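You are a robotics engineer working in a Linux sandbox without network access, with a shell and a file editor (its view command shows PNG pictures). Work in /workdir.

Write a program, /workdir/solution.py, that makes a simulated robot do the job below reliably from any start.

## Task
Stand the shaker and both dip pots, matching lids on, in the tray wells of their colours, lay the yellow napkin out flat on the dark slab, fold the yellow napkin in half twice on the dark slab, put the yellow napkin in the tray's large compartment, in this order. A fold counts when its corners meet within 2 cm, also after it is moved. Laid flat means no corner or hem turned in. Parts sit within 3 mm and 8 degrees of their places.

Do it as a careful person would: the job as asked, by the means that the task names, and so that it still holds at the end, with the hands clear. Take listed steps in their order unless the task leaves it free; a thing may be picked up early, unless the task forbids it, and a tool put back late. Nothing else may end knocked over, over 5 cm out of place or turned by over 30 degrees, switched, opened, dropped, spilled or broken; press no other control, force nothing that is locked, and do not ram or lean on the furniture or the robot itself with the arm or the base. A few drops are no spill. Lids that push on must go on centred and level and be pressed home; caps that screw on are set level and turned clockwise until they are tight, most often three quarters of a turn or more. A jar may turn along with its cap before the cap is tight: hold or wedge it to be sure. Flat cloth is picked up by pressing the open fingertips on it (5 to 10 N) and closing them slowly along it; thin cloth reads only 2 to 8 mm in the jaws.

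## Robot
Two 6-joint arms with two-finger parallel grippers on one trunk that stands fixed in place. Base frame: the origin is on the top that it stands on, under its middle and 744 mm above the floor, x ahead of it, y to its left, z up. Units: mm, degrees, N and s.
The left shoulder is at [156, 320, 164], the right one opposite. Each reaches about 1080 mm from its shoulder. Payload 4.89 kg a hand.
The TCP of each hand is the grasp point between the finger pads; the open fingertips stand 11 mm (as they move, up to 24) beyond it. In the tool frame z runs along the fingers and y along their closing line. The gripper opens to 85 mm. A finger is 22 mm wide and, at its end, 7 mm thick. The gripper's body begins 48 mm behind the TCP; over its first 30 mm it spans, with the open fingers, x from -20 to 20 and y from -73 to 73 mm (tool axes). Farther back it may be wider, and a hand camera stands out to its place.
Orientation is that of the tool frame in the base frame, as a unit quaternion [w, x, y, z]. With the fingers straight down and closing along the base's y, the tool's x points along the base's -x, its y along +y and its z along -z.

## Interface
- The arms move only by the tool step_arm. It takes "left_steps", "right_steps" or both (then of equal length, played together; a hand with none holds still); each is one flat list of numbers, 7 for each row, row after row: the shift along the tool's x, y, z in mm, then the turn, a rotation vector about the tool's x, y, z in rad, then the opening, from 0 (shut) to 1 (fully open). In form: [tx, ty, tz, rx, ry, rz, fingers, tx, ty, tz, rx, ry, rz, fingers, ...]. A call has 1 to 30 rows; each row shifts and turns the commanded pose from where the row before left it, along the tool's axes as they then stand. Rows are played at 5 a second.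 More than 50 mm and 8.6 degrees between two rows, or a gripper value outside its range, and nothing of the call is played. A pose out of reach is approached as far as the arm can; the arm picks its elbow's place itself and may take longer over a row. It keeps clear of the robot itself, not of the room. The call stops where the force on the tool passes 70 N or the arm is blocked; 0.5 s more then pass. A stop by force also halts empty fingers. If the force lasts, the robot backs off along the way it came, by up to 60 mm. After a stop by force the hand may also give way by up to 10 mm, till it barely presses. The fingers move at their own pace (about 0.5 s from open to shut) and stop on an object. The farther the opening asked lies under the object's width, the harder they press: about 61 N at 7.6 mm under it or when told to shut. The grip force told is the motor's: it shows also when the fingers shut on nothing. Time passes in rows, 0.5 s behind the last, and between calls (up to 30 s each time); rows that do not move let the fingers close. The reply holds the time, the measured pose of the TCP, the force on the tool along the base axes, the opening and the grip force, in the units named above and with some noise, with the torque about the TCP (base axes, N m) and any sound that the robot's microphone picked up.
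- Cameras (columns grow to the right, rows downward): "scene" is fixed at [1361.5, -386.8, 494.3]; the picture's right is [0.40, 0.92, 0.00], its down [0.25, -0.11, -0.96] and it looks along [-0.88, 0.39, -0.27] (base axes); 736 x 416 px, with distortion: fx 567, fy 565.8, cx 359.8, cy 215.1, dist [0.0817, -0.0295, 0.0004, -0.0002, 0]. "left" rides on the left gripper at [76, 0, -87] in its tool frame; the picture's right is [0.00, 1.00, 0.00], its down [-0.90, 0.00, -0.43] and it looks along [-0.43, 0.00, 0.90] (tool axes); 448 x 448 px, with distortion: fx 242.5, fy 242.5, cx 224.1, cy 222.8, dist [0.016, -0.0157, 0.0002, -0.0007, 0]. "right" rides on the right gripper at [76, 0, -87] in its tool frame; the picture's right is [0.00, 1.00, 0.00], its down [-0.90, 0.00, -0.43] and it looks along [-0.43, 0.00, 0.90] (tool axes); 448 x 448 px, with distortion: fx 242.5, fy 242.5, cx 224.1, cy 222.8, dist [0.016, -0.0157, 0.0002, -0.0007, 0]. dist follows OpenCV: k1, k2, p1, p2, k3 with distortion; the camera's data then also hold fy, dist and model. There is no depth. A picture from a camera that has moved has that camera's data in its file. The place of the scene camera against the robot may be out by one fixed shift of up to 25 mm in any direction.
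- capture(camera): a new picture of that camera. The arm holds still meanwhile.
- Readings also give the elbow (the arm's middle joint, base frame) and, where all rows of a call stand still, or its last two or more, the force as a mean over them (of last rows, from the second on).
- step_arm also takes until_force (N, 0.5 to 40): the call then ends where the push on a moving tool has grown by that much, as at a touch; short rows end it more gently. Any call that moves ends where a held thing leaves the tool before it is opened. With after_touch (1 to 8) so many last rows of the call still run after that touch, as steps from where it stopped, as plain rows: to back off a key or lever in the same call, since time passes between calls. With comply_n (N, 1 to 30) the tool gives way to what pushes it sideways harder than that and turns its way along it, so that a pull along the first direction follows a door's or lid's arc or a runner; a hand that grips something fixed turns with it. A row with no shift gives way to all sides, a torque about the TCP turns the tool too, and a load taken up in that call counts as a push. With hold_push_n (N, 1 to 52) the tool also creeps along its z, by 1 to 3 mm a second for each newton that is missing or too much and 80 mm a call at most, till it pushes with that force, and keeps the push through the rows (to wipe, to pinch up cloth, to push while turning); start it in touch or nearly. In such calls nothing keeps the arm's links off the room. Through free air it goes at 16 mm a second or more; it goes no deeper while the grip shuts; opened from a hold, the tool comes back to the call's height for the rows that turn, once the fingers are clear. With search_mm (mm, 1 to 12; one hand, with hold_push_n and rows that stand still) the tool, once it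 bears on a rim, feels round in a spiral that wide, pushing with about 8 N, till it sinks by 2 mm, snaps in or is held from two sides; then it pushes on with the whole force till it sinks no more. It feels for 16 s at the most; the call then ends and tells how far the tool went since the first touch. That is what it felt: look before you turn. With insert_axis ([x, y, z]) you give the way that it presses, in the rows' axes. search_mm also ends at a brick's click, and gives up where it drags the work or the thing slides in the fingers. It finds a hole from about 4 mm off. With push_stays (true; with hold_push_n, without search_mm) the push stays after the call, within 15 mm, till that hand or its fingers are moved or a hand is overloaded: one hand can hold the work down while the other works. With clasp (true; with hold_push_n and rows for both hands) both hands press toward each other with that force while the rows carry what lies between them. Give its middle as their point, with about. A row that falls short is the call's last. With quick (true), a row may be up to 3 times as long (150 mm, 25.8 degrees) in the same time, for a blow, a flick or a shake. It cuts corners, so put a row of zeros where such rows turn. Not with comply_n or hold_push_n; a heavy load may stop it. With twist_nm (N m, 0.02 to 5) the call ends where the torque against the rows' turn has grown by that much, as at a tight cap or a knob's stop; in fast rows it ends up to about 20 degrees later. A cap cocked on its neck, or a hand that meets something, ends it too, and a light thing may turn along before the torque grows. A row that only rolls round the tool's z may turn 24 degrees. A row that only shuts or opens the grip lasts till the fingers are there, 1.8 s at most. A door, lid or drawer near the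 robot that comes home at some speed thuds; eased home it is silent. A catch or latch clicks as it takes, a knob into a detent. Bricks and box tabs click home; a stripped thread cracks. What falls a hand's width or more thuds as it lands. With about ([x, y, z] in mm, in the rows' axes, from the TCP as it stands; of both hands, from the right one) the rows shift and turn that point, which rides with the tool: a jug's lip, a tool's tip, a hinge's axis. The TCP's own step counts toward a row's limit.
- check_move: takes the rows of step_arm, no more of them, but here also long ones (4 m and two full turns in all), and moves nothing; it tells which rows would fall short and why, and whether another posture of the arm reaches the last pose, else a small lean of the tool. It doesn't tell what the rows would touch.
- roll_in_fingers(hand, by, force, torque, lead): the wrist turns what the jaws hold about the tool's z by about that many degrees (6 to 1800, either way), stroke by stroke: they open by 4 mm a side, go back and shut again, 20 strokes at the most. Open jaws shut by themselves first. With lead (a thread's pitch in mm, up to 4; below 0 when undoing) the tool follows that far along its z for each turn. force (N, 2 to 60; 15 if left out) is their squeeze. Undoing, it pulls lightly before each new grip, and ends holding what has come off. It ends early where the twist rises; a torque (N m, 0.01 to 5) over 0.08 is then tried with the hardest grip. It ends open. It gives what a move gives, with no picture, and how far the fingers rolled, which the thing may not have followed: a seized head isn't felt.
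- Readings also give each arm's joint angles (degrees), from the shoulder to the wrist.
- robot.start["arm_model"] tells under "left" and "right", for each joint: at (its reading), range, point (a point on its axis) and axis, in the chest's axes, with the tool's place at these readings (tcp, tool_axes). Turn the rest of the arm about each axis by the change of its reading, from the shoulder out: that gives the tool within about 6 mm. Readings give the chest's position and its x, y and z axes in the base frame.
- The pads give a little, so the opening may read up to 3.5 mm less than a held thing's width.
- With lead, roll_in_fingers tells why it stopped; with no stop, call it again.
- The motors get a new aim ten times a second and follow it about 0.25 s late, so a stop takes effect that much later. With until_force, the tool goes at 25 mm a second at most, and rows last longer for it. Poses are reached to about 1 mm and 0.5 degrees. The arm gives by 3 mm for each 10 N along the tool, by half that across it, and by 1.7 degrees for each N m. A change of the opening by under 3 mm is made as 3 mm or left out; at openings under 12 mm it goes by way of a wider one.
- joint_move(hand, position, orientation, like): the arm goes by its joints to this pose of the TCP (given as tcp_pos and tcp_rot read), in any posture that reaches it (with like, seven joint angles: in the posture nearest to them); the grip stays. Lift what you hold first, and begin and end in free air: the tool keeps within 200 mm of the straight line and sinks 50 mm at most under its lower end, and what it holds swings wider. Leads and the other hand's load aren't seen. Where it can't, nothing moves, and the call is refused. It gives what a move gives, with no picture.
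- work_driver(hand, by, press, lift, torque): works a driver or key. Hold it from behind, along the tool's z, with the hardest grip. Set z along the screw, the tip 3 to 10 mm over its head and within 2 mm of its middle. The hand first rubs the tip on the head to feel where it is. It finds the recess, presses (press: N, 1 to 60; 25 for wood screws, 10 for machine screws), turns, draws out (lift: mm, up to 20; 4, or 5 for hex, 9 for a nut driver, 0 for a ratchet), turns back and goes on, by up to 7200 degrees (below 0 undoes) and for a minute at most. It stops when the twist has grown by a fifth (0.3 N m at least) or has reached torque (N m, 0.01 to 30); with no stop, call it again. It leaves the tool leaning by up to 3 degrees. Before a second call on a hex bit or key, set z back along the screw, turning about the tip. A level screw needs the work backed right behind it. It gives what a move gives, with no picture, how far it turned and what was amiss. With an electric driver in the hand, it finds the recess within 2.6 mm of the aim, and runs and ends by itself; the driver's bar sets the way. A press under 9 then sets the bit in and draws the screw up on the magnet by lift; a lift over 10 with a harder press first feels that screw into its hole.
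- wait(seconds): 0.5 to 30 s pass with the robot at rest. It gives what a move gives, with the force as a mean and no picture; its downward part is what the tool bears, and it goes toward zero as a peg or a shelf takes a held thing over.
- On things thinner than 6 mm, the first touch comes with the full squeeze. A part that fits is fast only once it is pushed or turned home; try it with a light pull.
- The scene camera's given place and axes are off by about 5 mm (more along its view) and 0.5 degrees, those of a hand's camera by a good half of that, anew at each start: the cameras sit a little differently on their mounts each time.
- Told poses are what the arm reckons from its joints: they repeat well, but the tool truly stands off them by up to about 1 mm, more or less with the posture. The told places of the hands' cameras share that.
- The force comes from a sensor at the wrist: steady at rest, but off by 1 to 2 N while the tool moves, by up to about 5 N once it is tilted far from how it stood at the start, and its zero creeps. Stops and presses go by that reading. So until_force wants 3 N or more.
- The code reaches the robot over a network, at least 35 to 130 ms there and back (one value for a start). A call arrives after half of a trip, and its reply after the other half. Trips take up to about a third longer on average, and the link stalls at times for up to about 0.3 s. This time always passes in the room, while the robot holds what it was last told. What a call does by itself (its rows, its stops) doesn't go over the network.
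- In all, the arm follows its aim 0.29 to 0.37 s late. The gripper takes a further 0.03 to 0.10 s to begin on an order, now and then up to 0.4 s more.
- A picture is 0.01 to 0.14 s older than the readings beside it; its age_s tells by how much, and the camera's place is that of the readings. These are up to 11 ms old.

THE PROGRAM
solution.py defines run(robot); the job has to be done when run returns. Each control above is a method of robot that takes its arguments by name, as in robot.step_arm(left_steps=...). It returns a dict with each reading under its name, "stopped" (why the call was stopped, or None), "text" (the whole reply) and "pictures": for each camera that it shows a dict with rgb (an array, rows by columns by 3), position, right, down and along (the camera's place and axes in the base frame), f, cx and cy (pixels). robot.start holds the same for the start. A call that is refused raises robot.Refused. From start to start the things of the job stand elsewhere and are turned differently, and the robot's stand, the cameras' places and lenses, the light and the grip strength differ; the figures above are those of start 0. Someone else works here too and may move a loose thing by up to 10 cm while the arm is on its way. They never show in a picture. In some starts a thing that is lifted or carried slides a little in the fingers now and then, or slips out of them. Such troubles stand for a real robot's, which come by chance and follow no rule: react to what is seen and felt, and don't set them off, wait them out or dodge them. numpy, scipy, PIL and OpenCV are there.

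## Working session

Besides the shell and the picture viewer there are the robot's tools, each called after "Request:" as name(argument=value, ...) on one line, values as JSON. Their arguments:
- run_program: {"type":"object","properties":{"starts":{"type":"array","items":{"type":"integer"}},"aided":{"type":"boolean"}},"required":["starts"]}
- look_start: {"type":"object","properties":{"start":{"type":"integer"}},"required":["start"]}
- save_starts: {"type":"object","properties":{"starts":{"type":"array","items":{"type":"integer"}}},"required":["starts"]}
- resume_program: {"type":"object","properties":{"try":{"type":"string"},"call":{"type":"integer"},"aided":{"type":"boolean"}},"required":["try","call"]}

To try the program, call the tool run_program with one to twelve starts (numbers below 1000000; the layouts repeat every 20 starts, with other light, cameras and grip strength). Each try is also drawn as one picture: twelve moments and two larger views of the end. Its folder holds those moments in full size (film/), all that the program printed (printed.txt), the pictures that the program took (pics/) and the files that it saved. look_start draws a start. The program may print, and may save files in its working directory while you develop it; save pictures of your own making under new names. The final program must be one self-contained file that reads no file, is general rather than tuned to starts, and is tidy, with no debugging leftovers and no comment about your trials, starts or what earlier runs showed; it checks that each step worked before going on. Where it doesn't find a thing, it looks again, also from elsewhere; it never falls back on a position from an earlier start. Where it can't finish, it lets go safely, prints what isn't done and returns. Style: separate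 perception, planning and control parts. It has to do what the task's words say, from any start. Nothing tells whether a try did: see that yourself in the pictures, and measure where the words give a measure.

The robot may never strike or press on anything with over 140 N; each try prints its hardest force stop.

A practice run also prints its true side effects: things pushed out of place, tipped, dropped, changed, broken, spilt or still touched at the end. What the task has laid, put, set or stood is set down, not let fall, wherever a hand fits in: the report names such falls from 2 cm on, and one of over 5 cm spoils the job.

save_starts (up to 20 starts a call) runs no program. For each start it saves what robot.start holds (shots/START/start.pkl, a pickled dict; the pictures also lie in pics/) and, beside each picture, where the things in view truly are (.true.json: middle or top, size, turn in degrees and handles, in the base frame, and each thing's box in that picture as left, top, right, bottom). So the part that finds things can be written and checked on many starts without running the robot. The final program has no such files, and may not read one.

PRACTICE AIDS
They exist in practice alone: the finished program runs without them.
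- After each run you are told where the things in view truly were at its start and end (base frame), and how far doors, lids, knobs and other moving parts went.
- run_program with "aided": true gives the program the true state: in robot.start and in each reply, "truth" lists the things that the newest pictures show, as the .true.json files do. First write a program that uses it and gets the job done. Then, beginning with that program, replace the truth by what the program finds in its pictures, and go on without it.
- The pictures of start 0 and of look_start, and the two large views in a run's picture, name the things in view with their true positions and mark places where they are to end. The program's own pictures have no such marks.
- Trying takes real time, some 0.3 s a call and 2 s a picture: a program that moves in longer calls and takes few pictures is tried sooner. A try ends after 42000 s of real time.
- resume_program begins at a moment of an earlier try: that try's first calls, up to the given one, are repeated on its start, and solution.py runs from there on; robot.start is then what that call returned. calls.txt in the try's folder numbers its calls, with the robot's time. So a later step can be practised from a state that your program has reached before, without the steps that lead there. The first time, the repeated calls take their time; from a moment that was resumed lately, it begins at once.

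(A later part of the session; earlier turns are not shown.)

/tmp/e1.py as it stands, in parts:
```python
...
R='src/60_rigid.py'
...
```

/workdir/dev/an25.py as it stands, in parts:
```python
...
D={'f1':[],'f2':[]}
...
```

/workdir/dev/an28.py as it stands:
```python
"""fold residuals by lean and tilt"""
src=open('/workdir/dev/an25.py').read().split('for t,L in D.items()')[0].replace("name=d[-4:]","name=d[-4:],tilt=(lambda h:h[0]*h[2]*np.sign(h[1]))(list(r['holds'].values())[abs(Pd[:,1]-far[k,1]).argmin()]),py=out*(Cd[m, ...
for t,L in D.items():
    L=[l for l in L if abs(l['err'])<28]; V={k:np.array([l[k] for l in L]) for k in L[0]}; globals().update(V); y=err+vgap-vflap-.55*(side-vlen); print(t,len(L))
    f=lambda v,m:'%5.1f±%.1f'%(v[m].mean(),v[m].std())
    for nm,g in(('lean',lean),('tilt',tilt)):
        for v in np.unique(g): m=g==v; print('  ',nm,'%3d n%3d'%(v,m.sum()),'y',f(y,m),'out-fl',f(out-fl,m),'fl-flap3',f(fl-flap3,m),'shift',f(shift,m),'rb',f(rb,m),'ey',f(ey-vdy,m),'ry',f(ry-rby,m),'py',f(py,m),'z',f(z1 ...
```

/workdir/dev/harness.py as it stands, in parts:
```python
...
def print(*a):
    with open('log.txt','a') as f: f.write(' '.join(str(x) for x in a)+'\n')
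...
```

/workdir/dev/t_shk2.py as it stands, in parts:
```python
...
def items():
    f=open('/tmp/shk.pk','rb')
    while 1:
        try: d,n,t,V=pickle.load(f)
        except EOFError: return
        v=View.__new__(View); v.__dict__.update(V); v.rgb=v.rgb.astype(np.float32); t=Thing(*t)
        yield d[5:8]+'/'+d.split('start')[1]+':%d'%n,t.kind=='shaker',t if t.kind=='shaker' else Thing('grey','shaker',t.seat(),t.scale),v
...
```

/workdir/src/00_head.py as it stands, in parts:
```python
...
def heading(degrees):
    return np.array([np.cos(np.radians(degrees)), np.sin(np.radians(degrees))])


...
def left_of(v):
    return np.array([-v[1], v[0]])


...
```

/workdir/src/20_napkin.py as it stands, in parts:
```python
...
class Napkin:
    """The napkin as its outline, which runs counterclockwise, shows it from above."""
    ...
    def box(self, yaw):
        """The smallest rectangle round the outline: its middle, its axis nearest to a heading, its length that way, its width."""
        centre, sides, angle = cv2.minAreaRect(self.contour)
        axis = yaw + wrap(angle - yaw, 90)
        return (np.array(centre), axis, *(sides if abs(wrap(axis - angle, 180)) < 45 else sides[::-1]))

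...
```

View /tmp/m.png

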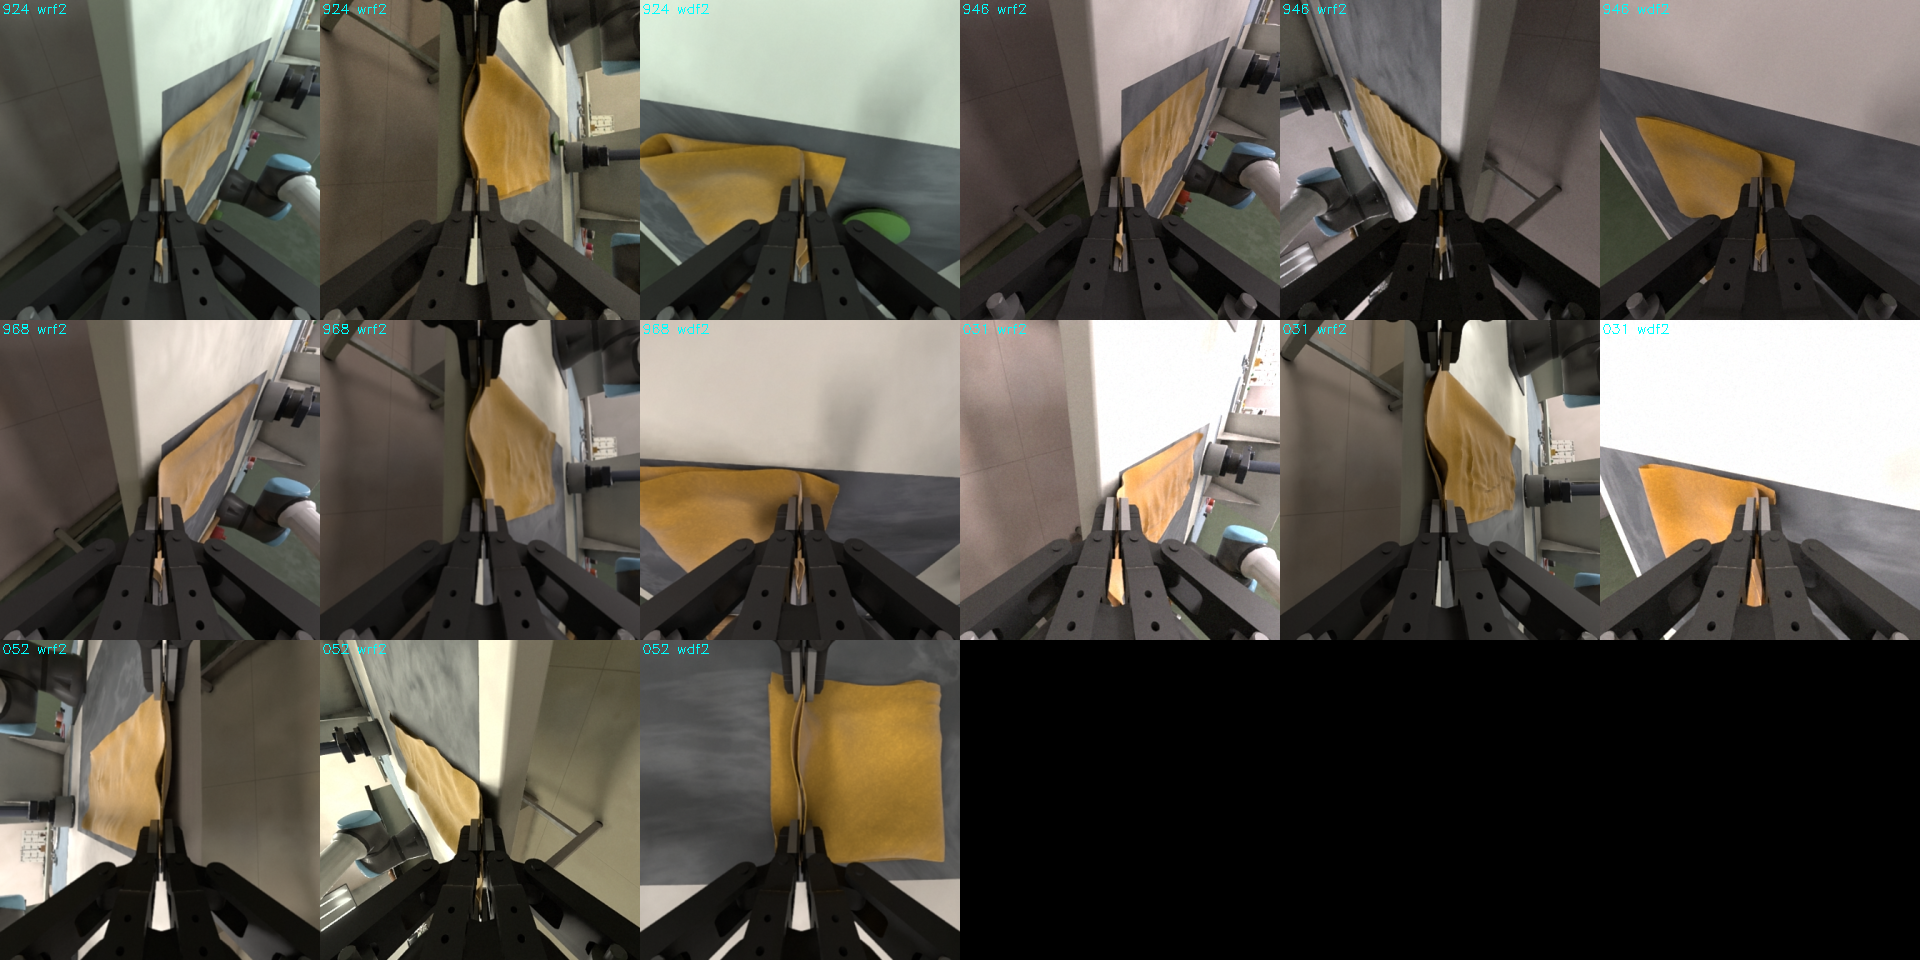

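```bash
cd /workdir && cat > dev/an33.py <<'EOF'
"""outline features of fold 2 against the true spread"""
import sys,glob,json
exec(''.join(open(f).read() for f in sorted(glob.glob('/workdir/src/*.py'))))
rows=[]
def tips(O,rad=32):
    out=[]
    for s in((1,1),(1,-1),(-1,1),(-1,-1)):
        P=O*s; near=np.linalg.norm(P-P[P.sum(1).argmax()],axis=1)<rad; t=P[near].max(0); out.append([*(t*s),np.linalg.norm(P-t,axis=1).min()])
    return np.array(out)
for run in sys.argv[1:]:
  for d in sorted(glob.glob('/workdir/runs/%s_*'%run)):
    try: R=[json.loads(l) for l in open(d+'/rec.jsonl')]
    except: continue
    for i,r in enumerate(R):
        if r.get('tag')!='f2' or 'Cd' not in r: continue
        C0,C1=np.array(r['C0']),np.array(r['C1']); worst=np.linalg.norm(C1-np.roll(C1,1,0),axis=1).max()
        if worst>60: continue
        O0,O1=np.array(R[i-1]['outline']),np.array(r['outline']); yaw=Napkin(O0).box(r['slab'][1])[1]; ex=-heading(yaw); ey=left_of(ex)
        if (C0.mean(0)[:2]-O0.mean(0))@ey<0: ey=-ey
        M=np.array([ex,ey]).T; a,b=tips(O0@M),tips(O1@M); page=np.linalg.norm(C1-C0,axis=1)>150; Q=C1[:,:2]@M; e=Q[page].mean(0)-Q[~page].mean(0)
        rows.append((worst,d[-4:],len(r['holds']),*e,b[0,0]-a[0,0],b[0,1]-a[0,1],a[1,1]-b[1,1],b[0,2],b[1,2],b[0,0]-b[2,0]-r['side']/2,b[0,1]-b[1,1]-r['side']/2,b[2,0]-(a[0,0]+a[2,0])/2,a[0,2],a[2,2]))
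print('worst name n  ex  ey | dx dyL dyC notch notchC len wid crease n0far n0near')
rows.sort(reverse=True)
for r in rows[:30]: print('%4.0f %s %d'%r[:3],*['%3.0f'%x for x in r[3:5]],'|',*['%3.0f'%x for x in r[5:]])
B=np.array([r[3:] for r in rows[30:]]); print(len(B)); print('mean       ',*['%3.0f'%x for x in B.mean(0)]); print('min        ',*['%3.0f'%x for x in B.min(0)]); print('max        ',*['%3.0f'%x for x in B.max(0)])
EOF
python3 dev/an33.py 039 040 041 042 043 044
```

```text
worst name n  ex  ey | dx dyL dyC notch notchC len wid crease n0far n0near
  31 2640 1  -6 -10 |   3   1  15   5   7  -2   3   2   3   3
  26 2968 2  10 -15 |  18   8   6  14   4   5  10  14   3   2
  23 2924 2  16  -7 |  13   1   6   6   4   7   5   5   4   8
  23 2718 2  -5   7 |   6   4  -1   6   3  -0   2   6   5   4
  22 2731 2  14  -3 |  11  -1   3   5   3   4  -2   7   3   3
  22 2674 2 -19  10 |  15   6   5  13   5  12   7   0   2   3
  20 2400 1 -10   6 |   7   3  -1   8   2   3  -2   3   4   5
  20 3235 2  13  -0 |  19   1   3   6   5   5   0   9   4   4
  19 2574 1 -11   3 |   6   9   1   9   7   1   6   2   3   7
  19 2595 1  13  -2 |  16   1   2   5   4   7  -2  -3   4   3
  18 3453 2   3  -9 |   5   0   5   6   5   6   5  -2   3   7
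  18 3256 2  16  -4 |  14   0   8   5   4   3   4   9   4   3
  17 2667 2  -5   5 |  12   2   2   8   5  -1   2  12   6   4
  17 3284 2   7  -6 |   6   0   5   7   4   1   6   4   5   5
  17 3031 2   7  -1 |  10   3   1   5   2   2   1  10   5   3
  16 2549 1   0  -2 |   6   3   7   9   7   3   4   4   6   6
  15 2715 2   4   4 |   9   1   5   5   3   0   4   7   2   7
  15 3187 2  -8   4 |   3   4   5   4   8  -1   4  -1   3   3
  15 2442 1  -7   4 |   4   5   4   5   8   0   5   2   2   4
  15 2486 1  -6   3 |   7   4   1   7   9   0   2   5   3   4
  14 3419 2  -9   8 |   7   8   2  11   5  -0   5   5   4   8
  14 3120 1   5   3 |   7   0   2   3   8  -1   3   7   5   2
  14 3214 2   5   7 |   8   2   1   4   3   2   1   4   3   3
  13 3279 2   8   1 |   9   1   1   3   3   3  -3   3   5   2
  13 3462 2  -3  -1 |   4  -1   0   2   3  -0  -1   1   3   5
  13 2421 1  -4   1 |   1   2   4   6   3  -1  -1   0   4   6
  13 3529 2  -3  -1 |   3   3   2   5   2  -1  -1  -0   4   4
  13 3052 2  -1   7 |   5   2   2   3   5  -3   2   4   3   3
  12 2663 2   3   5 |  10   3   1   5   6   3   3   8   4   3
  12 3142 2   2  -2 |   8  -1   3   4   5   1   1   5   4   3
37
mean          1   1   7   2   3   4   4  -1   1   6   4   4
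min          -6  -5   0  -1  -1   2   1  -5  -3  -3   2   2
max           8   6  39   6  21   7  15   4  19  39   6  10
```

```bash
cd /workdir && cat > dev/an34.py <<'EOF'
"""stow: growth of the spread against the grip's distance from the loose corners"""
import sys,glob,json,numpy as np
m=lambda C:np.linalg.norm(np.array(C)-np.roll(C,1,0),axis=1).max()
G={}
for d in sorted(glob.glob('/workdir/runs/0[234]*')):
    try: R=[json.loads(l) for l in open(d+'/rec.jsonl')]
    except: continue
    for r in R:
        if r.get('tag')!='in' or 'C0' not in r or 'grasp' not in r or m(r['C0'])>21 or not r.get('held'): continue
        g=r['grasp']; y=np.radians(g['yaw']); v=np.mean(r['C0'],0)[:2]-g['middle'][:2]; ins=abs(v@[-np.sin(y),np.cos(y)]); al=abs(v@[np.cos(y),np.sin(y)])
        G.setdefault((d[14:17],int(np.sign(g.get('lean',0))),al>70),[]).append('%d:%d>%d/%d'%(ins,m(r['C0']),m(r['C1']),100*r['open']))
for k,v in G.items(): print(k,*sorted(v))
EOF
python3 dev/an34.py
```

```text
('027', 0, np.True_) 74:17>30/25 78:14>14/26
('028', 0, np.True_) 76:11>126/28 78:14>62/28
('029', 0, np.True_) 78:19>12/26 78:9>49/28
('030', 0, np.True_) 57:14>8/26 60:18>18/26 62:12>185/31 73:13>182/27 74:6>165/32 76:11>17/26
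('031', 1, np.False_) 27:19>9/26 46:19>19/27 73:17>16/27
('031', -1, np.False_) 75:17>12/26
('032', -1, np.False_) 30:13>27/15
('032', 1, np.False_) 32:16>15/23
('033', 1, np.False_) 77:14>13/26 77:15>9/26
('034', -1, np.False_) 76:11>22/27
('034', 1, np.False_) 77:15>104/25 78:16>105/26 80:17>82/26
('035', -1, np.True_) 71:14>26/26 75:17>23/26 77:10>16/27 78:11>23/26 80:13>11/26 81:5>12/26
('035', 1, np.True_) 74:20>17/27 76:11>53/27 79:12>13/27 80:8>5/26 81:12>11/25
('035', -1, np.False_) 32:15>14/25 36:17>16/26 41:16>16/23 41:18>22/26 43:17>16/26 44:11>12/25 45:18>15/26 46:13>12/20
('035', 1, np.False_) 36:15>14/26 39:12>12/22 44:11>11/27 45:16>17/27 45:17>18/26 47:10>12/28 50:15>15/26 53:18>14/25
('037', 1, np.False_) 39:17>17/27 41:12>16/27 43:19>16/26 44:6>8/26 49:13>13/26 49:17>22/26 50:10>10/26 50:13>12/26 51:12>13/26 51:12>36/27 51:16>15/27 51:18>12/25 51:19>21/26 52:13>10/25 52:15>10/26 53:12>7/25 53:7>8/25 57:16>17/27
('037', -1, np.False_) 41:14>14/19 44:8>15/27 47:16>20/22 49:13>8/21 49:19>18/25 51:13>15/20 51:13>18/26 52:10>12/26 52:10>6/26 53:10>13/25 54:14>14/26 54:15>21/26 55:17>10/25 56:20>14/25 57:19>12/26 58:8>12/26
('040', 1, np.False_) 42:12>14/26 43:12>11/26 44:10>8/26 44:20>11/24 44:8>7/25 45:20>7/25 46:11>28/21 46:16>13/24 50:17>16/26
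('041', 1, np.False_) 43:13>8/26 44:10>9/25 44:13>8/26 44:14>10/26 45:16>10/26 45:7>7/22 46:13>11/24
('042', -1, np.False_) 45:11>13/21
('042', 1, np.False_) 41:14>8/26 41:16>12/26 42:9>9/25 42:9>9/26 44:9>22/21 56:11>13/27 58:13>10/26 61:12>5/26
('043', 1, np.False_) 53:15>15/26 56:16>15/26 57:14>13/26 57:14>9/27 58:11>8/24 58:15>14/24 59:19>14/26 60:13>12/23 60:16>16/26 60:6>5/21 61:8>7/26
('043', -1, np.False_) 54:12>13/27
('044', 1, np.False_) 50:18>31/25 51:12>114/22 53:16>23/25 53:19>19/25 54:11>25/26 54:12>18/24 54:6>11/26 54:8>31/21 55:12>15/26 56:10>4/21 56:15>42/25 56:7>15/24 59:18>18/25 69:11>42/21 69:17>17/26 70:14>15/25 70:15>21/26 70:18>15/25 71:11>10/26 71:15>12/25 71:17>20/25 71:17>26/25 72:20>23/25 72:7>14/25
```

```bash
cd /workdir/dev && cat > an35.py <<'EOF'
"""release outliers"""
exec(open('/workdir/dev/an28.py').read().split('\nfor t,L in D.items()')[0])
for t,L in D.items():
    print(t,len(L))
    for l in L:
        same=[k for k in L if k['lean']==l['lean']]; ex=l['out']-l['fl']-np.median([k['out']-k['fl'] for k in same]); ey=l['ry']-np.median([k['ry'] for k in same])
        if abs(ex)>6 or abs(ey)>6 or abs(l['rb'])>4 or l['shift']-l['rb']>6: print(' ',l['name'],'lean %d tilt %d'%(l['lean'],l['tilt']),'ex %d ey %d'%(ex,ey),*['%s %.0f'%(k,l[k]) for k in('rb','rby','shift','fl','py','err','z1')],'w',l['w'])
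EOF
python3 an35.py 037 039 040 041 042 043 044; cd ..; grep -n -B3 -A14 "wdf2" runs/042_start2968/log.txt | cut -c1-170
```

```text
f1 160
  1920 lean -10 tilt -30 ex -1 ey 10 rb 0 rby -0 shift 1 fl 25 py -9 err 4 z1 13 w 1.6
  2047 lean 40 tilt -30 ex 1 ey 12 rb 0 rby -0 shift 2 fl 23 py -11 err 1 z1 1 w 1.6
  2062 lean 10 tilt 0 ex 0 ey -2 rb -0 rby 1 shift 7 fl 22 py 13 err 5 z1 4 w 1.7
  2400 lean -10 tilt -30 ex -1 ey 11 rb 0 rby -0 shift 1 fl 26 py -8 err 5 z1 14 w 1.6
  2442 lean 10 tilt -15 ex -2 ey 0 rb 0 rby 0 shift 8 fl 22 py 5 err -6 z1 9 w 2.0
  2507 lean 40 tilt -30 ex 0 ey 6 rb 0 rby -0 shift 3 fl 23 py -3 err -1 z1 2 w 1.6
  2549 lean 25 tilt 0 ex -6 ey 0 rb 0 rby -0 shift 1 fl 18 py 17 err -4 z1 2 w 1.4
  2549 lean 25 tilt -15 ex 0 ey 7 rb 0 rby 0 shift 0 fl 17 py 5 err -6 z1 0 w 1.4
  2637 lean 40 tilt -30 ex -3 ey 9 rb 1 rby -0 shift 1 fl 14 py -0 err -5 z1 3 w 1.2
  2640 lean -10 tilt 15 ex 4 ey -1 rb 0 rby 0 shift 7 fl 20 py 22 err 4 z1 2 w 1.5
  2656 lean 10 tilt -30 ex 2 ey 0 rb -1 rby 1 shift 6 fl 20 py 10 err 1 z1 3 w 1.7
  2667 lean 40 tilt -30 ex -4 ey 13 rb 0 rby -0 shift 1 fl 26 py -10 err 6 z1 0 w 1.6
  2667 lean 40 tilt 0 ex -7 ey 2 rb 2 rby 0 shift 2 fl 17 py 16 err -13 z1 4 w 1.2
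  2706 lean 0 tilt 0 ex 2 ey -1 rb -0 rby -3 shift 7 fl 20 py 19 err -5 z1 7 w 1.6
  2713 lean 40 tilt -15 ex 0 ey 6 rb 1 rby 0 shift 2 fl 24 py -2 err 5 z1 0 w 1.6
  2724 lean 40 tilt 15 ex 1 ey 0 rb 4 rby -1 shift 6 fl 24 py 21 err 3 z1 2 w 1.8
  2924 lean 25 tilt 0 ex -2 ey -8 rb -0 rby -5 shift 7 fl 18 py 13 err -3 z1 1 w 1.1
  2924 lean 25 tilt -30 ex 2 ey -3 rb 1 rby -0 shift 12 fl 18 py 7 err -7 z1 3 w 1.4
  2968 lean 25 tilt 0 ex -6 ey -1 rb 1 rby 1 shift 3 fl 18 py 19 err 0 z1 4 w 1.1
  3010 lean 25 tilt -15 ex -2 ey 7 rb 0 rby -0 shift 2 fl 26 py -3 err 3 z1 1 w 1.6
  3073 lean 40 tilt -15 ex -2 ey 9 rb 2 rby -1 shift 4 fl 23 py -8 err -4 z1 2 w 1.6
  3097 lean 40 tilt -30 ex 0 ey -1 rb 1 rby -0 shift 8 fl 23 py 8 err -7 z1 4 w 1.4
  3120 lean -10 tilt -15 ex 4 ey 8 rb 0 rby -0 shift -2 fl 27 py -2 err 15 z1 6 w 1.7
  3120 lean -10 tilt 15 ex 0 ey -1 rb -1 rby 1 shift 7 fl 21 py 26 err 1 z1 15 w 1.7
  3165 lean -10 tilt 0 ex -7 ey 0 rb 0 rby -0 shift 0 fl 16 py 19 err 1 z1 8 w 1.7
  3165 lean -10 tilt 0 ex 7 ey -4 rb 0 rby 0 shift 4 fl 21 py 15 err 7 z1 1 w 1.7
  3187 lean 40 tilt -30 ex 0 ey 14 rb 0 rby -0 shift 0 fl 25 py -10 err 6 z1 3 w 1.6
  3256 lean 10 tilt -30 ex 6 ey 0 rb 0 rby -0 shift 3 fl 18 py 12 err 6 z1 2 w 1.5
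  3284 lean 40 tilt -30 ex 6 ey -3 rb 9 rby -1 shift 13 fl 19 py 7 err -6 z1 6 w 1.6
  3308 lean 25 tilt 0 ex -6 ey 1 rb 0 rby -0 shift 0 fl 17 py 17 err 2 z1 8 w 1.7
  3430 lean 40 tilt -15 ex 0 ey 7 rb 1 rby 0 shift 2 fl 25 py 1 err -26 z1 1 w 1.5
  3453 lean 40 tilt -15 ex 4 ey 9 rb 0 rby -0 shift 1 fl 21 py -6 err 3 z1 2 w 1.7
  3508 lean 40 tilt 15 ex 19 ey -4 rb 22 rby -0 shift 26 fl 19 py 29 err 0 z1 3 w 1.6
  3576 lean 10 tilt -30 ex 6 ey -4 rb 0 rby -0 shift 5 fl 18 py 11 err 2 z1 3 w 1.5
f2 64
  2135 lean 40 tilt 30 ex 2 ey 1 rb 6 rby -0 shift 10 fl 23 py 22 err -3 z1 8 w 2.0
  2667 lean 40 tilt 15 ex 1 ey 1 rb 5 rby 2 shift 11 fl 18 py 24 err -5 z1 4 w 1.9
  2674 lean 25 tilt 15 ex -5 ey 1 rb 6 rby -0 shift 11 fl 14 py 23 err -19 z1 8 w 2.0
  2968 lean 0 tilt 30 ex 9 ey -7 rb 9 rby 5 shift 7 fl 18 py 21 err 10 z1 12 w 1.9
  3187 lean 10 tilt 15 ex -6 ey 0 rb -1 rby -0 shift 3 fl 18 py 20 err -8 z1 10 w 1.9
  3256 lean -10 tilt 15 ex 8 ey 0 rb 0 rby 0 shift -2 fl 15 py 21 err 16 z1 2 w 2.0
  3338 lean 0 tilt 30 ex 13 ey -4 rb 10 rby -3 shift 15 fl 21 py 23 err 5 z1 6 w 2.0
  3419 lean 10 tilt 15 ex 0 ey -1 rb 0 rby -0 shift 7 fl 19 py 26 err -9 z1 4 w 2.0
  3430 lean 0 tilt 15 ex -26 ey 0 rb 0 rby -0 shift -1 fl 11 py -30 err -17 z1 4 w 1.5
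461-  #444 t918.1 step L [289.9, 51.2, 80.1] F[1.6, 0.5, 1.5] w1.9 g42 R [293.4, -74.8, 79.1] F[0.9, -1.4, 1.1] w1.9 g45  
462-  #445 t920.0 step L [257.4, 51.3, 33.2] F[-0.6, -1.4, 10.9] w2.4 g46 R [261.4, -74.5, 30.1] F[1.0, -1.4, 0.8] w1.9 g46  
463-  #446 cap096 right
464:tag 96 wdf2
465-  #447 t922.9 step L [257.7, 51.8, 30.6] F[0.7, 0.1, 1.9] w30.0 g0 R [261.5, -74.3, 29.9] F[0.8, -1.5, 0.9] w30.0 g0  
466-  #448 t924.4 step L [221.4, 50.1, 38.5] F[1.4, 0.0, 1.0] w30.0 g0 R [225.8, -76.2, 37.9] F[1.2, -1.1, 0.4] w30.0 g0  
467-  #449 t928.2 step L [245.3, 51.0, 47.5] F[0.5, 0.9, 1.4] w13.5 g0 R [249.8, -75.1, 46.7] F[0.6, -1.1, -0.3] w14.3 g0  
468-  #450 t929.9 step L [236.6, 51.2, 167.0] F[0.7, 0.3, 0.6] w29.7 g0 R [241.6, -75.8, 166.4] F[1.1, -0.9, 0.1] w30.0 g0  
469-  #451 t931.6 step L [236.7, 51.2, 166.9] F[1.3, 0.2, 1.1] w84.8 g0 R [241.6, -75.8, 166.2] F[1.3, -0.9, 0.1] w85.3 g0  
470-  #452 t934.1 step L [393.4, 194.3, 366.8] F[0.2, 0.1, -0.2] w84.8 g0  
471-  #453 t937.6 step R [249.8, -15.5, 228.0] F[0.3, 0.0, 0.1] w85.3 g0  
472-  #454 cap097 right
473-tag 97 f2
474-> f2 open 0.26 top 20 D [8, 13, 14, 18, 19, 26] vis [165, 154, 160, 163] [0, 0, 1, 11] 161
475-  #455 t943.4 step R [442.2, -287.3, 366.3] F[-0.4, 0.4, 0.7] w85.3 g0  
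476-  #456 t947.2 step L [357.7, -11.1, 157.9] F[0.4, 0.1, 0.4] w84.8 g0  
477-  #458 t949.4 step L [358.1, -11.1, 18.6] F[0.5, -0.3, 1.9] w64.0 g0  
478-  #459 t950.4 wait L [358.1, -11.1, 18.7] F[0.7, -0.4, 1.6] w64.0 g1 m1.5 R [442.2, -287.2, 366.2] F[-0.3, 0.0, 0.3] w85.3 g0 m0.3  
```

```bash
cd /workdir/dev && cat > an36.py <<'EOF'
"""forces at the end of turnovers"""
exec(open('/workdir/dev/an28.py').read().split('\nfor t,L in D.items()')[0].replace(",z1=",",F=np.round(r['Fd'],0)[:,2],z1="))
for t,L in D.items():
    print(t,len(L))
    for l in L:
        same=[k for k in L if k['lean']==l['lean']]; ex=l['out']-l['fl']-np.median([k['out']-k['fl'] for k in same]); ey=l['ry']-np.median([k['ry'] for k in same])
        if l['F'].max()>3.5: print(' ',l['name'],'lean %d tilt %d'%(l['lean'],l['tilt']),'ex %d ey %d'%(ex,ey),*['%s %.0f'%(k,l[k]) for k in('rb','rby','shift','fl','py','err','z1')],l['F'])
EOF
python3 an36.py 037 039 040 041 042 043 044; cd ..; grep -n -B2 -A3 "wdf2" runs/043_start3338/log.txt runs/043_start3235/log.txt runs/043_start3256/log.txt -h | cut -c1-170; cat src/50_control.py | sed -n 1,140p
```

```text
f1 160
  1996 lean 10 tilt -30 ex 0 ey 1 rb -0 rby 1 shift 1 fl 14 py 13 err -5 z1 2 [0. 5.]
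  1996 lean 10 tilt 0 ex 1 ey -1 rb 0 rby 1 shift 1 fl 21 py 18 err 4 z1 9 [0. 5.]
  2062 lean 10 tilt 0 ex 0 ey -2 rb -0 rby 1 shift 7 fl 22 py 13 err 5 z1 4 [ 5. -0.]
  2062 lean 10 tilt -15 ex -5 ey 0 rb -1 rby 1 shift 2 fl 5 py -14 err -12 z1 2 [ 5. -0.]
  2486 lean 0 tilt 0 ex -4 ey 0 rb -1 rby 1 shift -1 fl 18 py 18 err 3 z1 8 [2. 8.]
  2486 lean 0 tilt 0 ex 0 ey 0 rb 0 rby 1 shift 4 fl 21 py 15 err -3 z1 2 [2. 8.]
  2642 lean 10 tilt 0 ex -1 ey 0 rb 2 rby -2 shift 2 fl 20 py 15 err 5 z1 6 [1. 5.]
  2642 lean 10 tilt -15 ex 2 ey 1 rb 0 rby 0 shift 4 fl 21 py 4 err 9 z1 2 [1. 5.]
  2645 lean 0 tilt 0 ex 0 ey 0 rb -1 rby 1 shift 1 fl 20 py 21 err 7 z1 10 [4. 3.]
  2645 lean 0 tilt 15 ex 2 ey 0 rb 0 rby 0 shift 5 fl 21 py 25 err -5 z1 5 [4. 3.]
  2656 lean 10 tilt -30 ex 2 ey 0 rb -1 rby 1 shift 6 fl 20 py 10 err 1 z1 3 [3. 5.]
  2656 lean 10 tilt 0 ex -1 ey 1 rb -3 rby 2 shift -1 fl 19 py 17 err 3 z1 9 [3. 5.]
  2706 lean 0 tilt 0 ex -1 ey 0 rb -1 rby 3 shift 1 fl 19 py 21 err 7 z1 9 [4. 4.]
  2706 lean 0 tilt 0 ex 2 ey -1 rb -0 rby -3 shift 7 fl 20 py 19 err -5 z1 7 [4. 4.]
  2729 lean 25 tilt 0 ex -5 ey 0 rb 0 rby -0 shift 0 fl 16 py 20 err 5 z1 10 [-1.  4.]
  2729 lean 25 tilt -30 ex 2 ey 0 rb -1 rby 0 shift 4 fl 20 py 7 err -4 z1 4 [-1.  4.]
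  2737 lean 25 tilt 0 ex -5 ey 0 rb -0 rby 1 shift 0 fl 17 py 21 err 0 z1 8 [0. 4.]
  2737 lean 25 tilt -30 ex 2 ey 1 rb -1 rby 0 shift 3 fl 20 py 2 err -7 z1 3 [0. 4.]
  2946 lean 0 tilt 0 ex -3 ey -1 rb -1 rby -0 shift 1 fl 18 py 17 err 2 z1 1 [1. 4.]
  2946 lean 0 tilt 0 ex 1 ey 1 rb 1 rby -0 shift 5 fl 22 py 12 err 5 z1 9 [1. 4.]
  3529 lean 25 tilt 0 ex -2 ey -1 rb 0 rby -0 shift 3 fl 21 py 15 err 5 z1 10 [4. 0.]
  3529 lean 25 tilt -15 ex -4 ey 4 rb 0 rby 0 shift 1 fl 13 py 4 err -2 z1 3 [4. 0.]
f2 64
  1996 lean 10 tilt 0 ex -2 ey 1 rb 0 rby 0 shift -2 fl 23 py 9 err 9 z1 4 [6. 4.]
  2062 lean 10 tilt 15 ex 1 ey 0 rb 0 rby -0 shift 1 fl 17 py 17 err 6 z1 5 [4. 8.]
  2135 lean 40 tilt 30 ex 2 ey 1 rb 6 rby -0 shift 10 fl 23 py 22 err -3 z1 8 [4. 2.]
  2642 lean 25 tilt 15 ex -1 ey 0 rb -0 rby 0 shift -0 fl 20 py 17 err 5 z1 10 [5. 2.]
  2645 lean 0 tilt 15 ex 0 ey 4 rb 3 rby 4 shift 6 fl 20 py 20 err -1 z1 6 [4. 2.]
  2652 lean 10 tilt 15 ex 0 ey 0 rb 0 rby 0 shift 4 fl 16 py 22 err -6 z1 4 [ 2. 12.]
  2670 lean 10 tilt 30 ex -1 ey 1 rb 0 rby -0 shift 3 fl 19 py 18 err -1 z1 10 [4. 2.]
  2674 lean 25 tilt 15 ex -5 ey 1 rb 6 rby -0 shift 11 fl 14 py 23 err -19 z1 8 [-0.  6.]
  2679 lean 25 tilt 30 ex 0 ey 0 rb -1 rby 2 shift 1 fl 13 py 22 err -2 z1 10 [4. 3.]
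  2706 lean 25 tilt 15 ex -1 ey 1 rb -2 rby 4 shift 2 fl 15 py 22 err -3 z1 6 [-0.  5.]
  2710 lean 10 tilt 30 ex 0 ey 1 rb -1 rby 1 shift 2 fl 16 py 15 err 3 z1 10 [6. 4.]
  2715 lean 0 tilt 15 ex 0 ey -1 rb 0 rby 0 shift 3 fl 17 py 20 err 4 z1 6 [3. 4.]
  2718 lean 0 tilt 15 ex -3 ey 3 rb 1 rby 1 shift 4 fl 10 py 21 err -5 z1 9 [5. 8.]
  2731 lean 25 tilt 30 ex 1 ey 2 rb -0 rby 1 shift -4 fl 22 py 17 err 14 z1 5 [1. 4.]
  2734 lean 25 tilt 15 ex 0 ey -1 rb -1 rby 1 shift 2 fl 15 py 21 err 3 z1 2 [0. 5.]
  2903 lean 40 tilt 30 ex 1 ey 3 rb 3 rby 1 shift 2 fl 19 py 21 err 2 z1 7 [0. 4.]
  2924 lean 10 tilt 30 ex 0 ey 0 rb -1 rby 3 shift -3 fl 19 py 19 err 16 z1 13 [-0.  9.]
  2946 lean 25 tilt 15 ex 0 ey -2 rb -1 rby 1 shift 1 fl 15 py 22 err 6 z1 3 [4. 3.]
  2968 lean 0 tilt 30 ex 9 ey -7 rb 9 rby 5 shift 7 fl 18 py 21 err 10 z1 12 [ 1. 11.]
  3052 lean 10 tilt 15 ex 0 ey -1 rb 0 rby 0 shift 4 fl 18 py 24 err -1 z1 3 [2. 9.]
  3073 lean 0 tilt 30 ex 4 ey -2 rb 2 rby -1 shift 2 fl 16 py 25 err 8 z1 7 [4. 4.]
  3235 lean 10 tilt 30 ex 5 ey 0 rb 0 rby -0 shift 0 fl 21 py 22 err 13 z1 3 [4. 1.]
  3256 lean -10 tilt 15 ex 8 ey 0 rb 0 rby 0 shift -2 fl 15 py 21 err 16 z1 2 [5. 2.]
  3338 lean 0 tilt 30 ex 13 ey -4 rb 10 rby -3 shift 15 fl 21 py 23 err 5 z1 6 [12.  1.]
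  3576 lean -10 tilt 15 ex 0 ey 2 rb 0 rby 1 shift -4 fl 21 py 22 err 4 z1 6 [0. 4.]
553-  #535 t1221.3 step L [297.4, 133.2, 29.3] F[0.0, -0.3, 0.7] w2.0 g36 R [288.5, 4.4, 33.0] F[-0.7, -0.6, 12.3] w2.0 g95  
554-  #536 cap118 right
555:tag 118 wdf2
556-  #537 t1224.3 step L [297.5, 133.2, 29.3] F[0.1, -0.2, 0.3] w30.0 g0 R [288.8, 4.3, 28.1] F[0.2, -0.2, 1.4] w30.0 g0  
557-  #538 t1225.8 step L [261.9, 135.1, 36.5] F[0.7, -1.0, -0.5] w30.0 g0 R [253.5, 7.0, 36.3] F[0.4, -0.8, 0.7] w30.0 g0  
558-  #539 t1229.6 step L [285.5, 133.8, 41.1] F[0.8, -0.7, -1.5] w14.4 g0 R [276.7, 4.9, 40.5] F[-0.2, -0.5, 1.0] w13.6 g0  
--
618-  #586 t1214.0 step L [245.2, 165.4, 27.7] F[-1.6, -1.1, 1.0] w2.1 g21 R [256.6, 33.8, 30.4] F[0.6, -1.7, 3.7] w2.5 g11  
619-  #587 cap130 right
620:tag 130 wdf2
621-  #588 t1215.3 step L [245.4, 165.6, 29.9] F[-1.9, -1.4, 0.3] w30.0 g0 R [257.6, 33.6, 30.7] F[0.8, -1.4, 0.0] w30.4 g0  
622-  #589 t1216.8 step L [209.9, 162.4, 37.4] F[-1.9, -1.8, 0.6] w30.0 g0 R [221.9, 30.6, 38.9] F[1.2, -1.9, 0.2] w30.4 g0  
623-  #590 t1220.7 step L [237.5, 164.5, 39.8] F[-1.7, -1.2, 0.3] w13.7 g0 R [249.2, 32.9, 41.1] F[0.5, -1.7, -0.1] w13.1 g0  
--
524-  #504 t1120.6 step L [244.7, 21.2, 34.0] F[1.4, 0.5, 2.3] w2.0 g26 R [224.9, -104.4, 35.9] F[-0.6, -1.6, 5.2] w2.0 g49  
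525-  #505 cap114 right
526:tag 114 wdf2
527-  #506 t1122.1 step L [245.0, 20.5, 36.0] F[1.1, 0.9, 0.7] w29.9 g0 R [224.5, -104.8, 36.6] F[-0.9, -1.4, 0.1] w29.9 g0  
528-  #507 t1123.6 step L [209.2, 26.8, 43.3] F[1.5, 1.0, 0.7] w29.9 g0 R [188.8, -98.9, 44.6] F[-0.5, -1.0, -0.3] w29.9 g0  
529-  #508 t1127.3 step L [232.8, 22.9, 47.2] F[1.3, 0.9, 0.1] w14.5 g0 R [212.2, -102.6, 48.6] F[-0.6, -1.4, -0.2] w13.9 g0  


# ======================================================================================
# Control
# ======================================================================================

def pose_of(stop):
    """A hand's part of a station is a pose, or a pose with an opening."""
    return stop if isinstance(stop, Pose) else stop[0]


class Arms:
    """Turns poses in the base frame into the robot's relative steps, and keeps its latest readings."""

    MAX_ROWS = 30
    GIVE = 0.22  # mm by which a hand on cloth yields to each newton
    FELL_SHORT = "fell short"

    def __init__(self, robot, planner):
        self.robot = robot
        self.planner = planner
        self.readings = robot.start
        self.aim = {hand: self.pose(hand) for hand in HANDS}
        self.opening = {hand: 0.0 if self.readings[hand + "_grip_force"] > 5 else min(self.width(hand), FULL_OPENING)
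                        for hand in HANDS}

    def pose(self, hand):
        w, x, y, z = self.readings[hand + "_tcp_rot"]
        return Pose(np.array(self.readings[hand + "_tcp_pos"], float), Rotation.from_quat([x, y, z, w]).as_matrix())

    def width(self, hand):
        return float(self.readings[hand + "_width"])

    def squeeze(self, hand):
        return float(self.readings[hand + "_grip_force"])

    def force(self, hand):
        """The force on a tool; a mean if it has stood still."""
        return np.array(self.readings.get(hand + "_mean force", self.readings[hand + "_ft_force"]), float)

    def joints(self, hand):
        reckoned = arm_joints(hand, self.aim[hand])
        return np.delete(self.readings[hand + "_joint angles"], 2) if np.isnan(reckoned).any() else reckoned

    def wait(self, seconds=0.5):
        self.readings = self.robot.wait(seconds=seconds)

    def picture(self, camera):
        return self.robot.capture(camera=camera)["pictures"][camera]

    def _rows(self, hand, path):
        rows, last = [], self.aim[hand]
        for pose, opening in path:
            rows += [*(last.rot.T @ (pose.pos - last.pos)), *Rotation.from_matrix(last.rot.T @ pose.rot).as_rotvec(),
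                     np.clip(opening / FULL_OPENING, 0, 1)]
            last = pose
        return [float(value) for value in rows]

    def _rebase(self, hands, trust):
        for hand in hands:
            self.aim[hand] = between(self.aim[hand], self.pose(hand), trust)

    def _astray(self, hand):
        pose, aim = self.pose(hand), self.aim[hand]
        slack = 0.5 * np.linalg.norm(self.force(hand))
        return np.linalg.norm(pose.pos - aim.pos) > 7 + slack or angle_between(pose.rot, aim.rot) > 3 + slack / 2

    def play(self, paths, **options):
        """Plays one (pose, opening) a row for each hand. Returns why it stopped early, or None."""
        for start in range(0, len(next(iter(paths.values()))), self.MAX_ROWS):
            parts = {hand: path[start:start + self.MAX_ROWS] for hand, path in paths.items()}
            steps = {hand + "_steps": self._rows(hand, part) for hand, part in parts.items()}
            try:
                self.readings = self.robot.step_arm(**steps, **options)
            except self.robot.Refused as refusal:
                return "was refused: %s" % refusal
            stopped = self.readings["stopped"]
            for hand, part in parts.items():
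                self.aim[hand], self.opening[hand] = part[-1]
            if not stopped and not options and any(map(self._astray, parts)):
                self.wait()
                stopped = self.FELL_SHORT if any(map(self._astray, parts)) else None
            if stopped or options:
                self._rebase(parts, 1.0)
            if stopped:
                return stopped
        return None

    def glide(self, *stations, step=45.0, gradual=False, **options):
        """Straight moves through stations, each {hand: pose} or {hand: (pose, opening)}, at `step` mm a row.

        The fingers take a new opening at once, or `gradual`ly along the way.
        """
        now = {hand: (self.aim[hand], self.opening[hand]) for station in stations for hand in station}
        paths = {hand: [] for hand in now}
        for station in stations:
            goal = {**now, **{hand: (to, now[hand][1]) if isinstance(to, Pose) else to for hand, to in station.items()}}
            rows = int(np.ceil(max(max(np.linalg.norm(goal[hand][0].pos - now[hand][0].pos) / step,
                                       angle_between(goal[hand][0].rot, now[hand][0].rot) / 8.0, 1) for hand in now)))
            for hand in now:
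                (start, was), (end, opening) = now[hand], goal[hand]
                paths[hand] += [(between(start, end, share), opening + gradual * (1 - share) * (was - opening))
                                for share in np.linspace(0, 1, rows + 1)[1:]]
            now = goal
        return self.play(paths, **options)

    def move(self, *stations, **how):
        """A glide through free air, where a stop is trouble."""
        stopped = self.glide(*stations, **how)
        if stopped:
            raise (NoWay if stopped == self.FELL_SHORT else Trouble)("a move " + stopped)
        self._rebase(stations[-1], 0.5)

    def grip(self, openings):
        return self.play({hand: [(self.aim[hand], opening)] * 2 for hand, opening in openings.items()})

    def touch(self, hand, depth, force=3.0, step=3.0):
        """Goes straight down till the tool meets something. Returns whether it did."""
        return bool(self.glide({hand: shifted(self.aim[hand], -depth * UP)}, step=step, until_force=force))

    def press(self, hands, force):
        """Lowers hands from just over the table till each bears on it with this force, or a little more."""
        self.wait()
        free = {hand: self.force(hand)[2] for hand in hands}
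        for _ in range(14):
            missing = {hand: force - self.force(hand)[2] + free[hand] for hand in hands}
            downs = {hand: 0 if -4 < lack < 1 else 1.5 if lack > force - 0.5 else self.GIVE * lack for hand, lack in missing.items()}
            if not any(downs.values()):
                return
            self.glide({hand: shifted(self.aim[hand], -down * UP) for hand, down in downs.items()})
            self.wait()

    def rise(self, *hands):
        """Lifts hands straight up to the height for travel."""
        top = self.planner.site.level + TRAVEL_HEIGHT + 30
        low = {hand: shifted(self.aim[hand], (top - self.aim[hand].pos[2]) * UP)
               for hand in hands if self.aim[hand].pos[2] < top - 20}
        if low:
            self.glide(low)
```

```bash
cd /workdir && grep -n "def " src/55_eyes.py src/40_plan.py | cut -c1-150; sed -n '/def look/,/def take_stock/p' src/55_eyes.py | head -60; sed -n '/def see_napkin/,$p' src/55_eyes.py; sed -n '/def looking/,/^    def [a-k]/p' src/40_plan.py | head -40
```

```text
src/55_eyes.py:9:    def __init__(self, arms):
src/55_eyes.py:15:    def view(self, hand):
src/55_eyes.py:19:    def aim_at(self, target, distance, hands=None, yaws=range(0, 360, 20), tilts=(17, 32, 2), sight=17):
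src/55_eyes.py:33:    def look(self, target, distance, **how):
src/55_eyes.py:38:    def _assume_wall(self, normal):
src/55_eyes.py:43:    def _slab_pictures(self, hand, slab):
src/55_eyes.py:52:    def find_bearings(self):
src/55_eyes.py:69:    def survey(self):
src/55_eyes.py:78:    def take_stock(self):
src/55_eyes.py:97:    def check_seats(self):
src/55_eyes.py:103:    def first_seen(self, guesses):
src/55_eyes.py:108:    def find(self, key):
src/55_eyes.py:120:    def find_fallen(self, key, guess):
src/55_eyes.py:127:    def best_fallen(self, pattern, places):
src/55_eyes.py:142:    def see_tray(self, guess):
src/55_eyes.py:145:    def check_tray(self):
src/55_eyes.py:151:    def see_napkin(self, place, reach):
src/40_plan.py:15:def grip_line(thing, rot, level):
src/40_plan.py:32:def ways_to_lie(thing, spot, tilt):
src/40_plan.py:39:def view_cone(pose, target):
src/40_plan.py:46:def cheapest_way(tolls, lengths, start, goal):
src/40_plan.py:65:    def __init__(self, site):
src/40_plan.py:70:    def room(self, hand, joints, opening=FULL_OPENING, other=None, travelling=False, things=None):
src/40_plan.py:90:    def effort(start, goal):
src/40_plan.py:93:    def route(self, hand, start, goal, other):
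src/40_plan.py:97:        def clear(a, b):
src/40_plan.py:118:    def rests(self, hand, roll=0.0):
src/40_plan.py:124:    def room_from_resting(self, hand, work):
src/40_plan.py:129:    def best_rest(self, hand, joints, work, cone):
src/40_plan.py:138:    def view_pose(self, hand, target, distance, joints, rots, sight):
src/40_plan.py:156:    def best_grip(self, hand, thing, tilt, joints):
src/40_plan.py:169:    def transfer(self, thing, foot, joints):
src/40_plan.py:178:    def turning(self, thing, spot, joints):
src/40_plan.py:180:        def tipping(lid):
src/40_plan.py:187:    def relaying(self, thing, ways, joints):
src/40_plan.py:198:    def low_way(self, thing, foot, hand, tilt, take_yaw, put_yaw):
src/40_plan.py:218:        def lengths(a, b):
    def look(self, target, distance, **how):
        """A view of a place, in a list that is empty if no camera gets there."""
        hand = self.aim_at(target, distance, **how)
        return [self.view(hand)] if hand else []

    def _assume_wall(self, normal):
        """Till the table's end has been seen, the room is taken to end where the left arm does."""
        links = arm_shape("left", self.arms.joints("left"))[1]
        self.site.wall = normal, (np.maximum(links.starts @ normal, links.ends @ normal) + links.radii).max() + 18

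    def _slab_pictures(self, hand, slab):
        """Pictures of the whole slab from all sides, and close ones of its front corners."""
        for yaw, distance, tilt in self.CALIBRATION_VIEWS:
            if self.aim_at(slab.centre, distance, [hand], MIRROR[hand][1] * (yaw + np.arange(-40, 41, 20)), (tilt, 17)):
                yield self.arms.picture(hand)
        for left in (0.65, -0.65):
            if self.aim_at(slab.centre + slab.half * slab.axes() @ [0.8, left, 0], 280, [hand], slab.yaw + np.arange(-40, 41, 20)):
                yield self.arms.picture(hand)

    def find_bearings(self):
        """Finds the slab, and by its edges the table's height and how the cameras truly sit."""
        self._assume_wall(np.array([0.0, 1.0, 0.0]))
        slab = first(find_slab(view) for side in (-40, 140, -200) for view in self.look((320, side, 0), 520))
        if slab is None:
            raise Trouble("the dark slab isn't to be seen")
        self.site.slab = slab
        self._assume_wall(slab.axes()[:, 1])
        pictures = [(hand, picture) for hand in HANDS[::-1] for picture in self._slab_pictures(hand, slab)]
        self.site.slab, self.mounts = calibrate(pictures, slab)
        self.site.level = self.site.slab.centre[2]
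        views = {hand: [View(picture, self.mounts[hand]) for side, picture in pictures if side == hand] for hand in HANDS}
        self.whites = {hand: table_white(views[hand], self.site.slab) if views[hand] else 1.0 for hand in HANDS}
        self.site.brink = find_brink(views["left"] + views["right"], self.site.slab)
        if self.site.brink is None:
            raise Trouble("the table's front edge isn't to be seen")

    def survey(self):
        """Looks over the whole table, each time from other places, and finds its end."""
        slab, self.overviews = self.site.slab, []
        for ahead, left in ((0, 430), (-200, 130), (20, -130), (-200, -350), (60, -450)):
            target = slab.centre + slab.axes() @ at_height((ahead, left) + self.planner.random.uniform(-30, 30, 2), 0)
            self.overviews += self.look(target, 500)
        self.site.wall = find_wall(self.overviews, slab) or self.site.wall
        self.site.bare = bare_reach(self.overviews, self.site.grid())

    def take_stock(self):
    def see_napkin(self, place, reach):
        """The napkin from above, which is thought to lie within a reach of a place; else it is sought farther."""
        site, views = self.site, []
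        squarely = site.slab.yaw + np.add.outer((0, 90, 180, 270), (-15, 0, 15)).ravel()
        for distance, off in ((max(2.35 * reach, 280), 0), (520, 0), (520, 130), (520, 130), (520, 200)):
            target = site.ground(place[:2] + off * heading(self.planner.random.uniform(0, 360)))
            views += (self.look(target, distance, yaws=squarely, tilts=(8, 20), sight=8)
                      or self.look(target, distance, tilts=(8, 20, 32), sight=8))
            grid = level_grid(place, 600, 1.0, site.ground(place)[2] + 3)
            napkin = views and find_napkin(views, grid, site.on_tray(grid))
            if napkin:
                return napkin
        raise Trouble("the napkin isn't to be seen")
```

```bash
cd /workdir && cat > dev/an37.py <<'EOF'
"""stow: corners in the lay's frame (x forward, y outward) relative to the fingertips, held and released"""
import sys,glob,json,numpy as np
m=lambda C:np.linalg.norm(np.array(C)-np.roll(C,1,0),axis=1).max()
f=lambda v:'('+','.join('%d'%round(x) for x in v)+')'
A=[]
for d in sorted(glob.glob('/workdir/runs/04[0123]*')+glob.glob('/workdir/runs/037*')):
    try: R=[json.loads(l) for l in open(d+'/rec.jsonl')]
    except: continue
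    for r in R:
        if r.get('tag')!='in' or 'Cd' not in r or m(r['C0'])>21 or not r.get('held'): continue
        y=np.radians(r['lay']['yaw']); ex=np.array([np.cos(y),np.sin(y),0]); ey=np.cross([0,0,1],ex); P=np.array(r['Pd'][0]); P[2]=r['lay']['end'][2]
        o=np.argsort(np.array(r['C0'])[:,2])[::int(np.sign(r['grasp']['lean']))]
        if (np.mean(r['C1'],0)-P)@ey<0: ey=-ey
        M=np.array([ex,ey,[0,0,1]]).T; Cd,C1=((np.array(r[k])[o]-P)@M for k in('Cd','C1'))
        A.append(r['Fd'][0][2])
        if m(C1)>17 or len(A)%12==0: print(d[-4:],'f%d L%d t%d'%(np.sign(r['grasp']['lean']),r['leans'][1],list(r['holds'].values())[0][2]),'F%.0f'%r['Fd'][0][2],'%d>%d o%d'%(m(r['C0']),m(C1),100*r['open']),*map(f,Cd),'|',*map(f,C1))
print(np.percentile(A,[10,50,75,90,100]))
EOF
python3 dev/an37.py
```

```text
1920 f-1 L35 t0 F0 13>18 o26 (15,42,23) (13,43,22) (11,56,23) (11,56,26) | (27,42,-1) (20,44,0) (18,57,1) (19,57,5)
1920 f1 L35 t0 F-0 17>17 o27 (15,32,22) (11,34,18) (6,47,18) (7,45,25) | (27,32,-1) (19,36,0) (14,47,2) (16,43,7)
1974 f1 L35 t-15 F1 7>8 o25 (20,57,17) (12,62,15) (11,63,16) (10,60,21) | (24,59,3) (17,62,3) (15,64,3) (16,60,7)
1974 f1 L35 t-15 F1 16>17 o27 (16,43,23) (8,55,14) (5,53,18) (7,50,25) | (25,43,1) (13,56,4) (9,53,4) (14,50,6)
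1974 f1 L35 t15 F-0 17>22 o26 (19,48,28) (19,59,17) (8,57,21) (9,55,25) | (36,49,1) (24,64,4) (17,62,4) (18,62,5)
2047 f-1 L35 t0 F2 14>14 o19 (23,39,17) (19,45,16) (16,31,23) (15,35,28) | (32,40,0) (25,45,1) (27,31,3) (28,31,7)
2085 f1 L35 t0 F6 12>36 o27 (35,12,12) (22,51,19) (14,48,33) (12,48,22) | (40,15,0) (32,51,3) (30,45,12) (26,49,5)
2135 f-1 L35 t0 F1 15>21 o26 (18,53,25) (25,45,24) (9,56,21) (10,56,30) | (24,56,1) (33,47,1) (15,58,4) (18,56,13)
2135 f1 L35 t0 F-0 19>21 o26 (21,44,22) (14,53,14) (5,56,9) (6,52,23) | (28,45,1) (17,56,1) (7,56,4) (12,52,14)
2158 f-1 L35 t0 F1 16>20 o22 (24,47,20) (4,38,26) (-1,41,24) (21,54,18) | (31,49,0) (21,36,2) (13,41,4) (26,56,2)
2645 f1 L35 t0 F7 10>9 o26 (17,45,24) (10,49,27) (9,48,21) (8,41,32) | (28,47,2) (22,49,3) (21,50,2) (25,41,5)
2661 f1 L35 t0 F3 11>28 o21 (24,15,10) (13,46,22) (4,46,30) (3,46,33) | (25,15,0) (24,44,0) (25,44,1) (24,43,2)
3214 f1 L20 t15 F1 14>9 o27 (14,62,11) (16,63,20) (16,66,21) (13,58,32) | (17,62,1) (24,65,2) (22,68,2) (24,60,5)
[-0.1   1.6   3.45  6.2  10.8 ]
```

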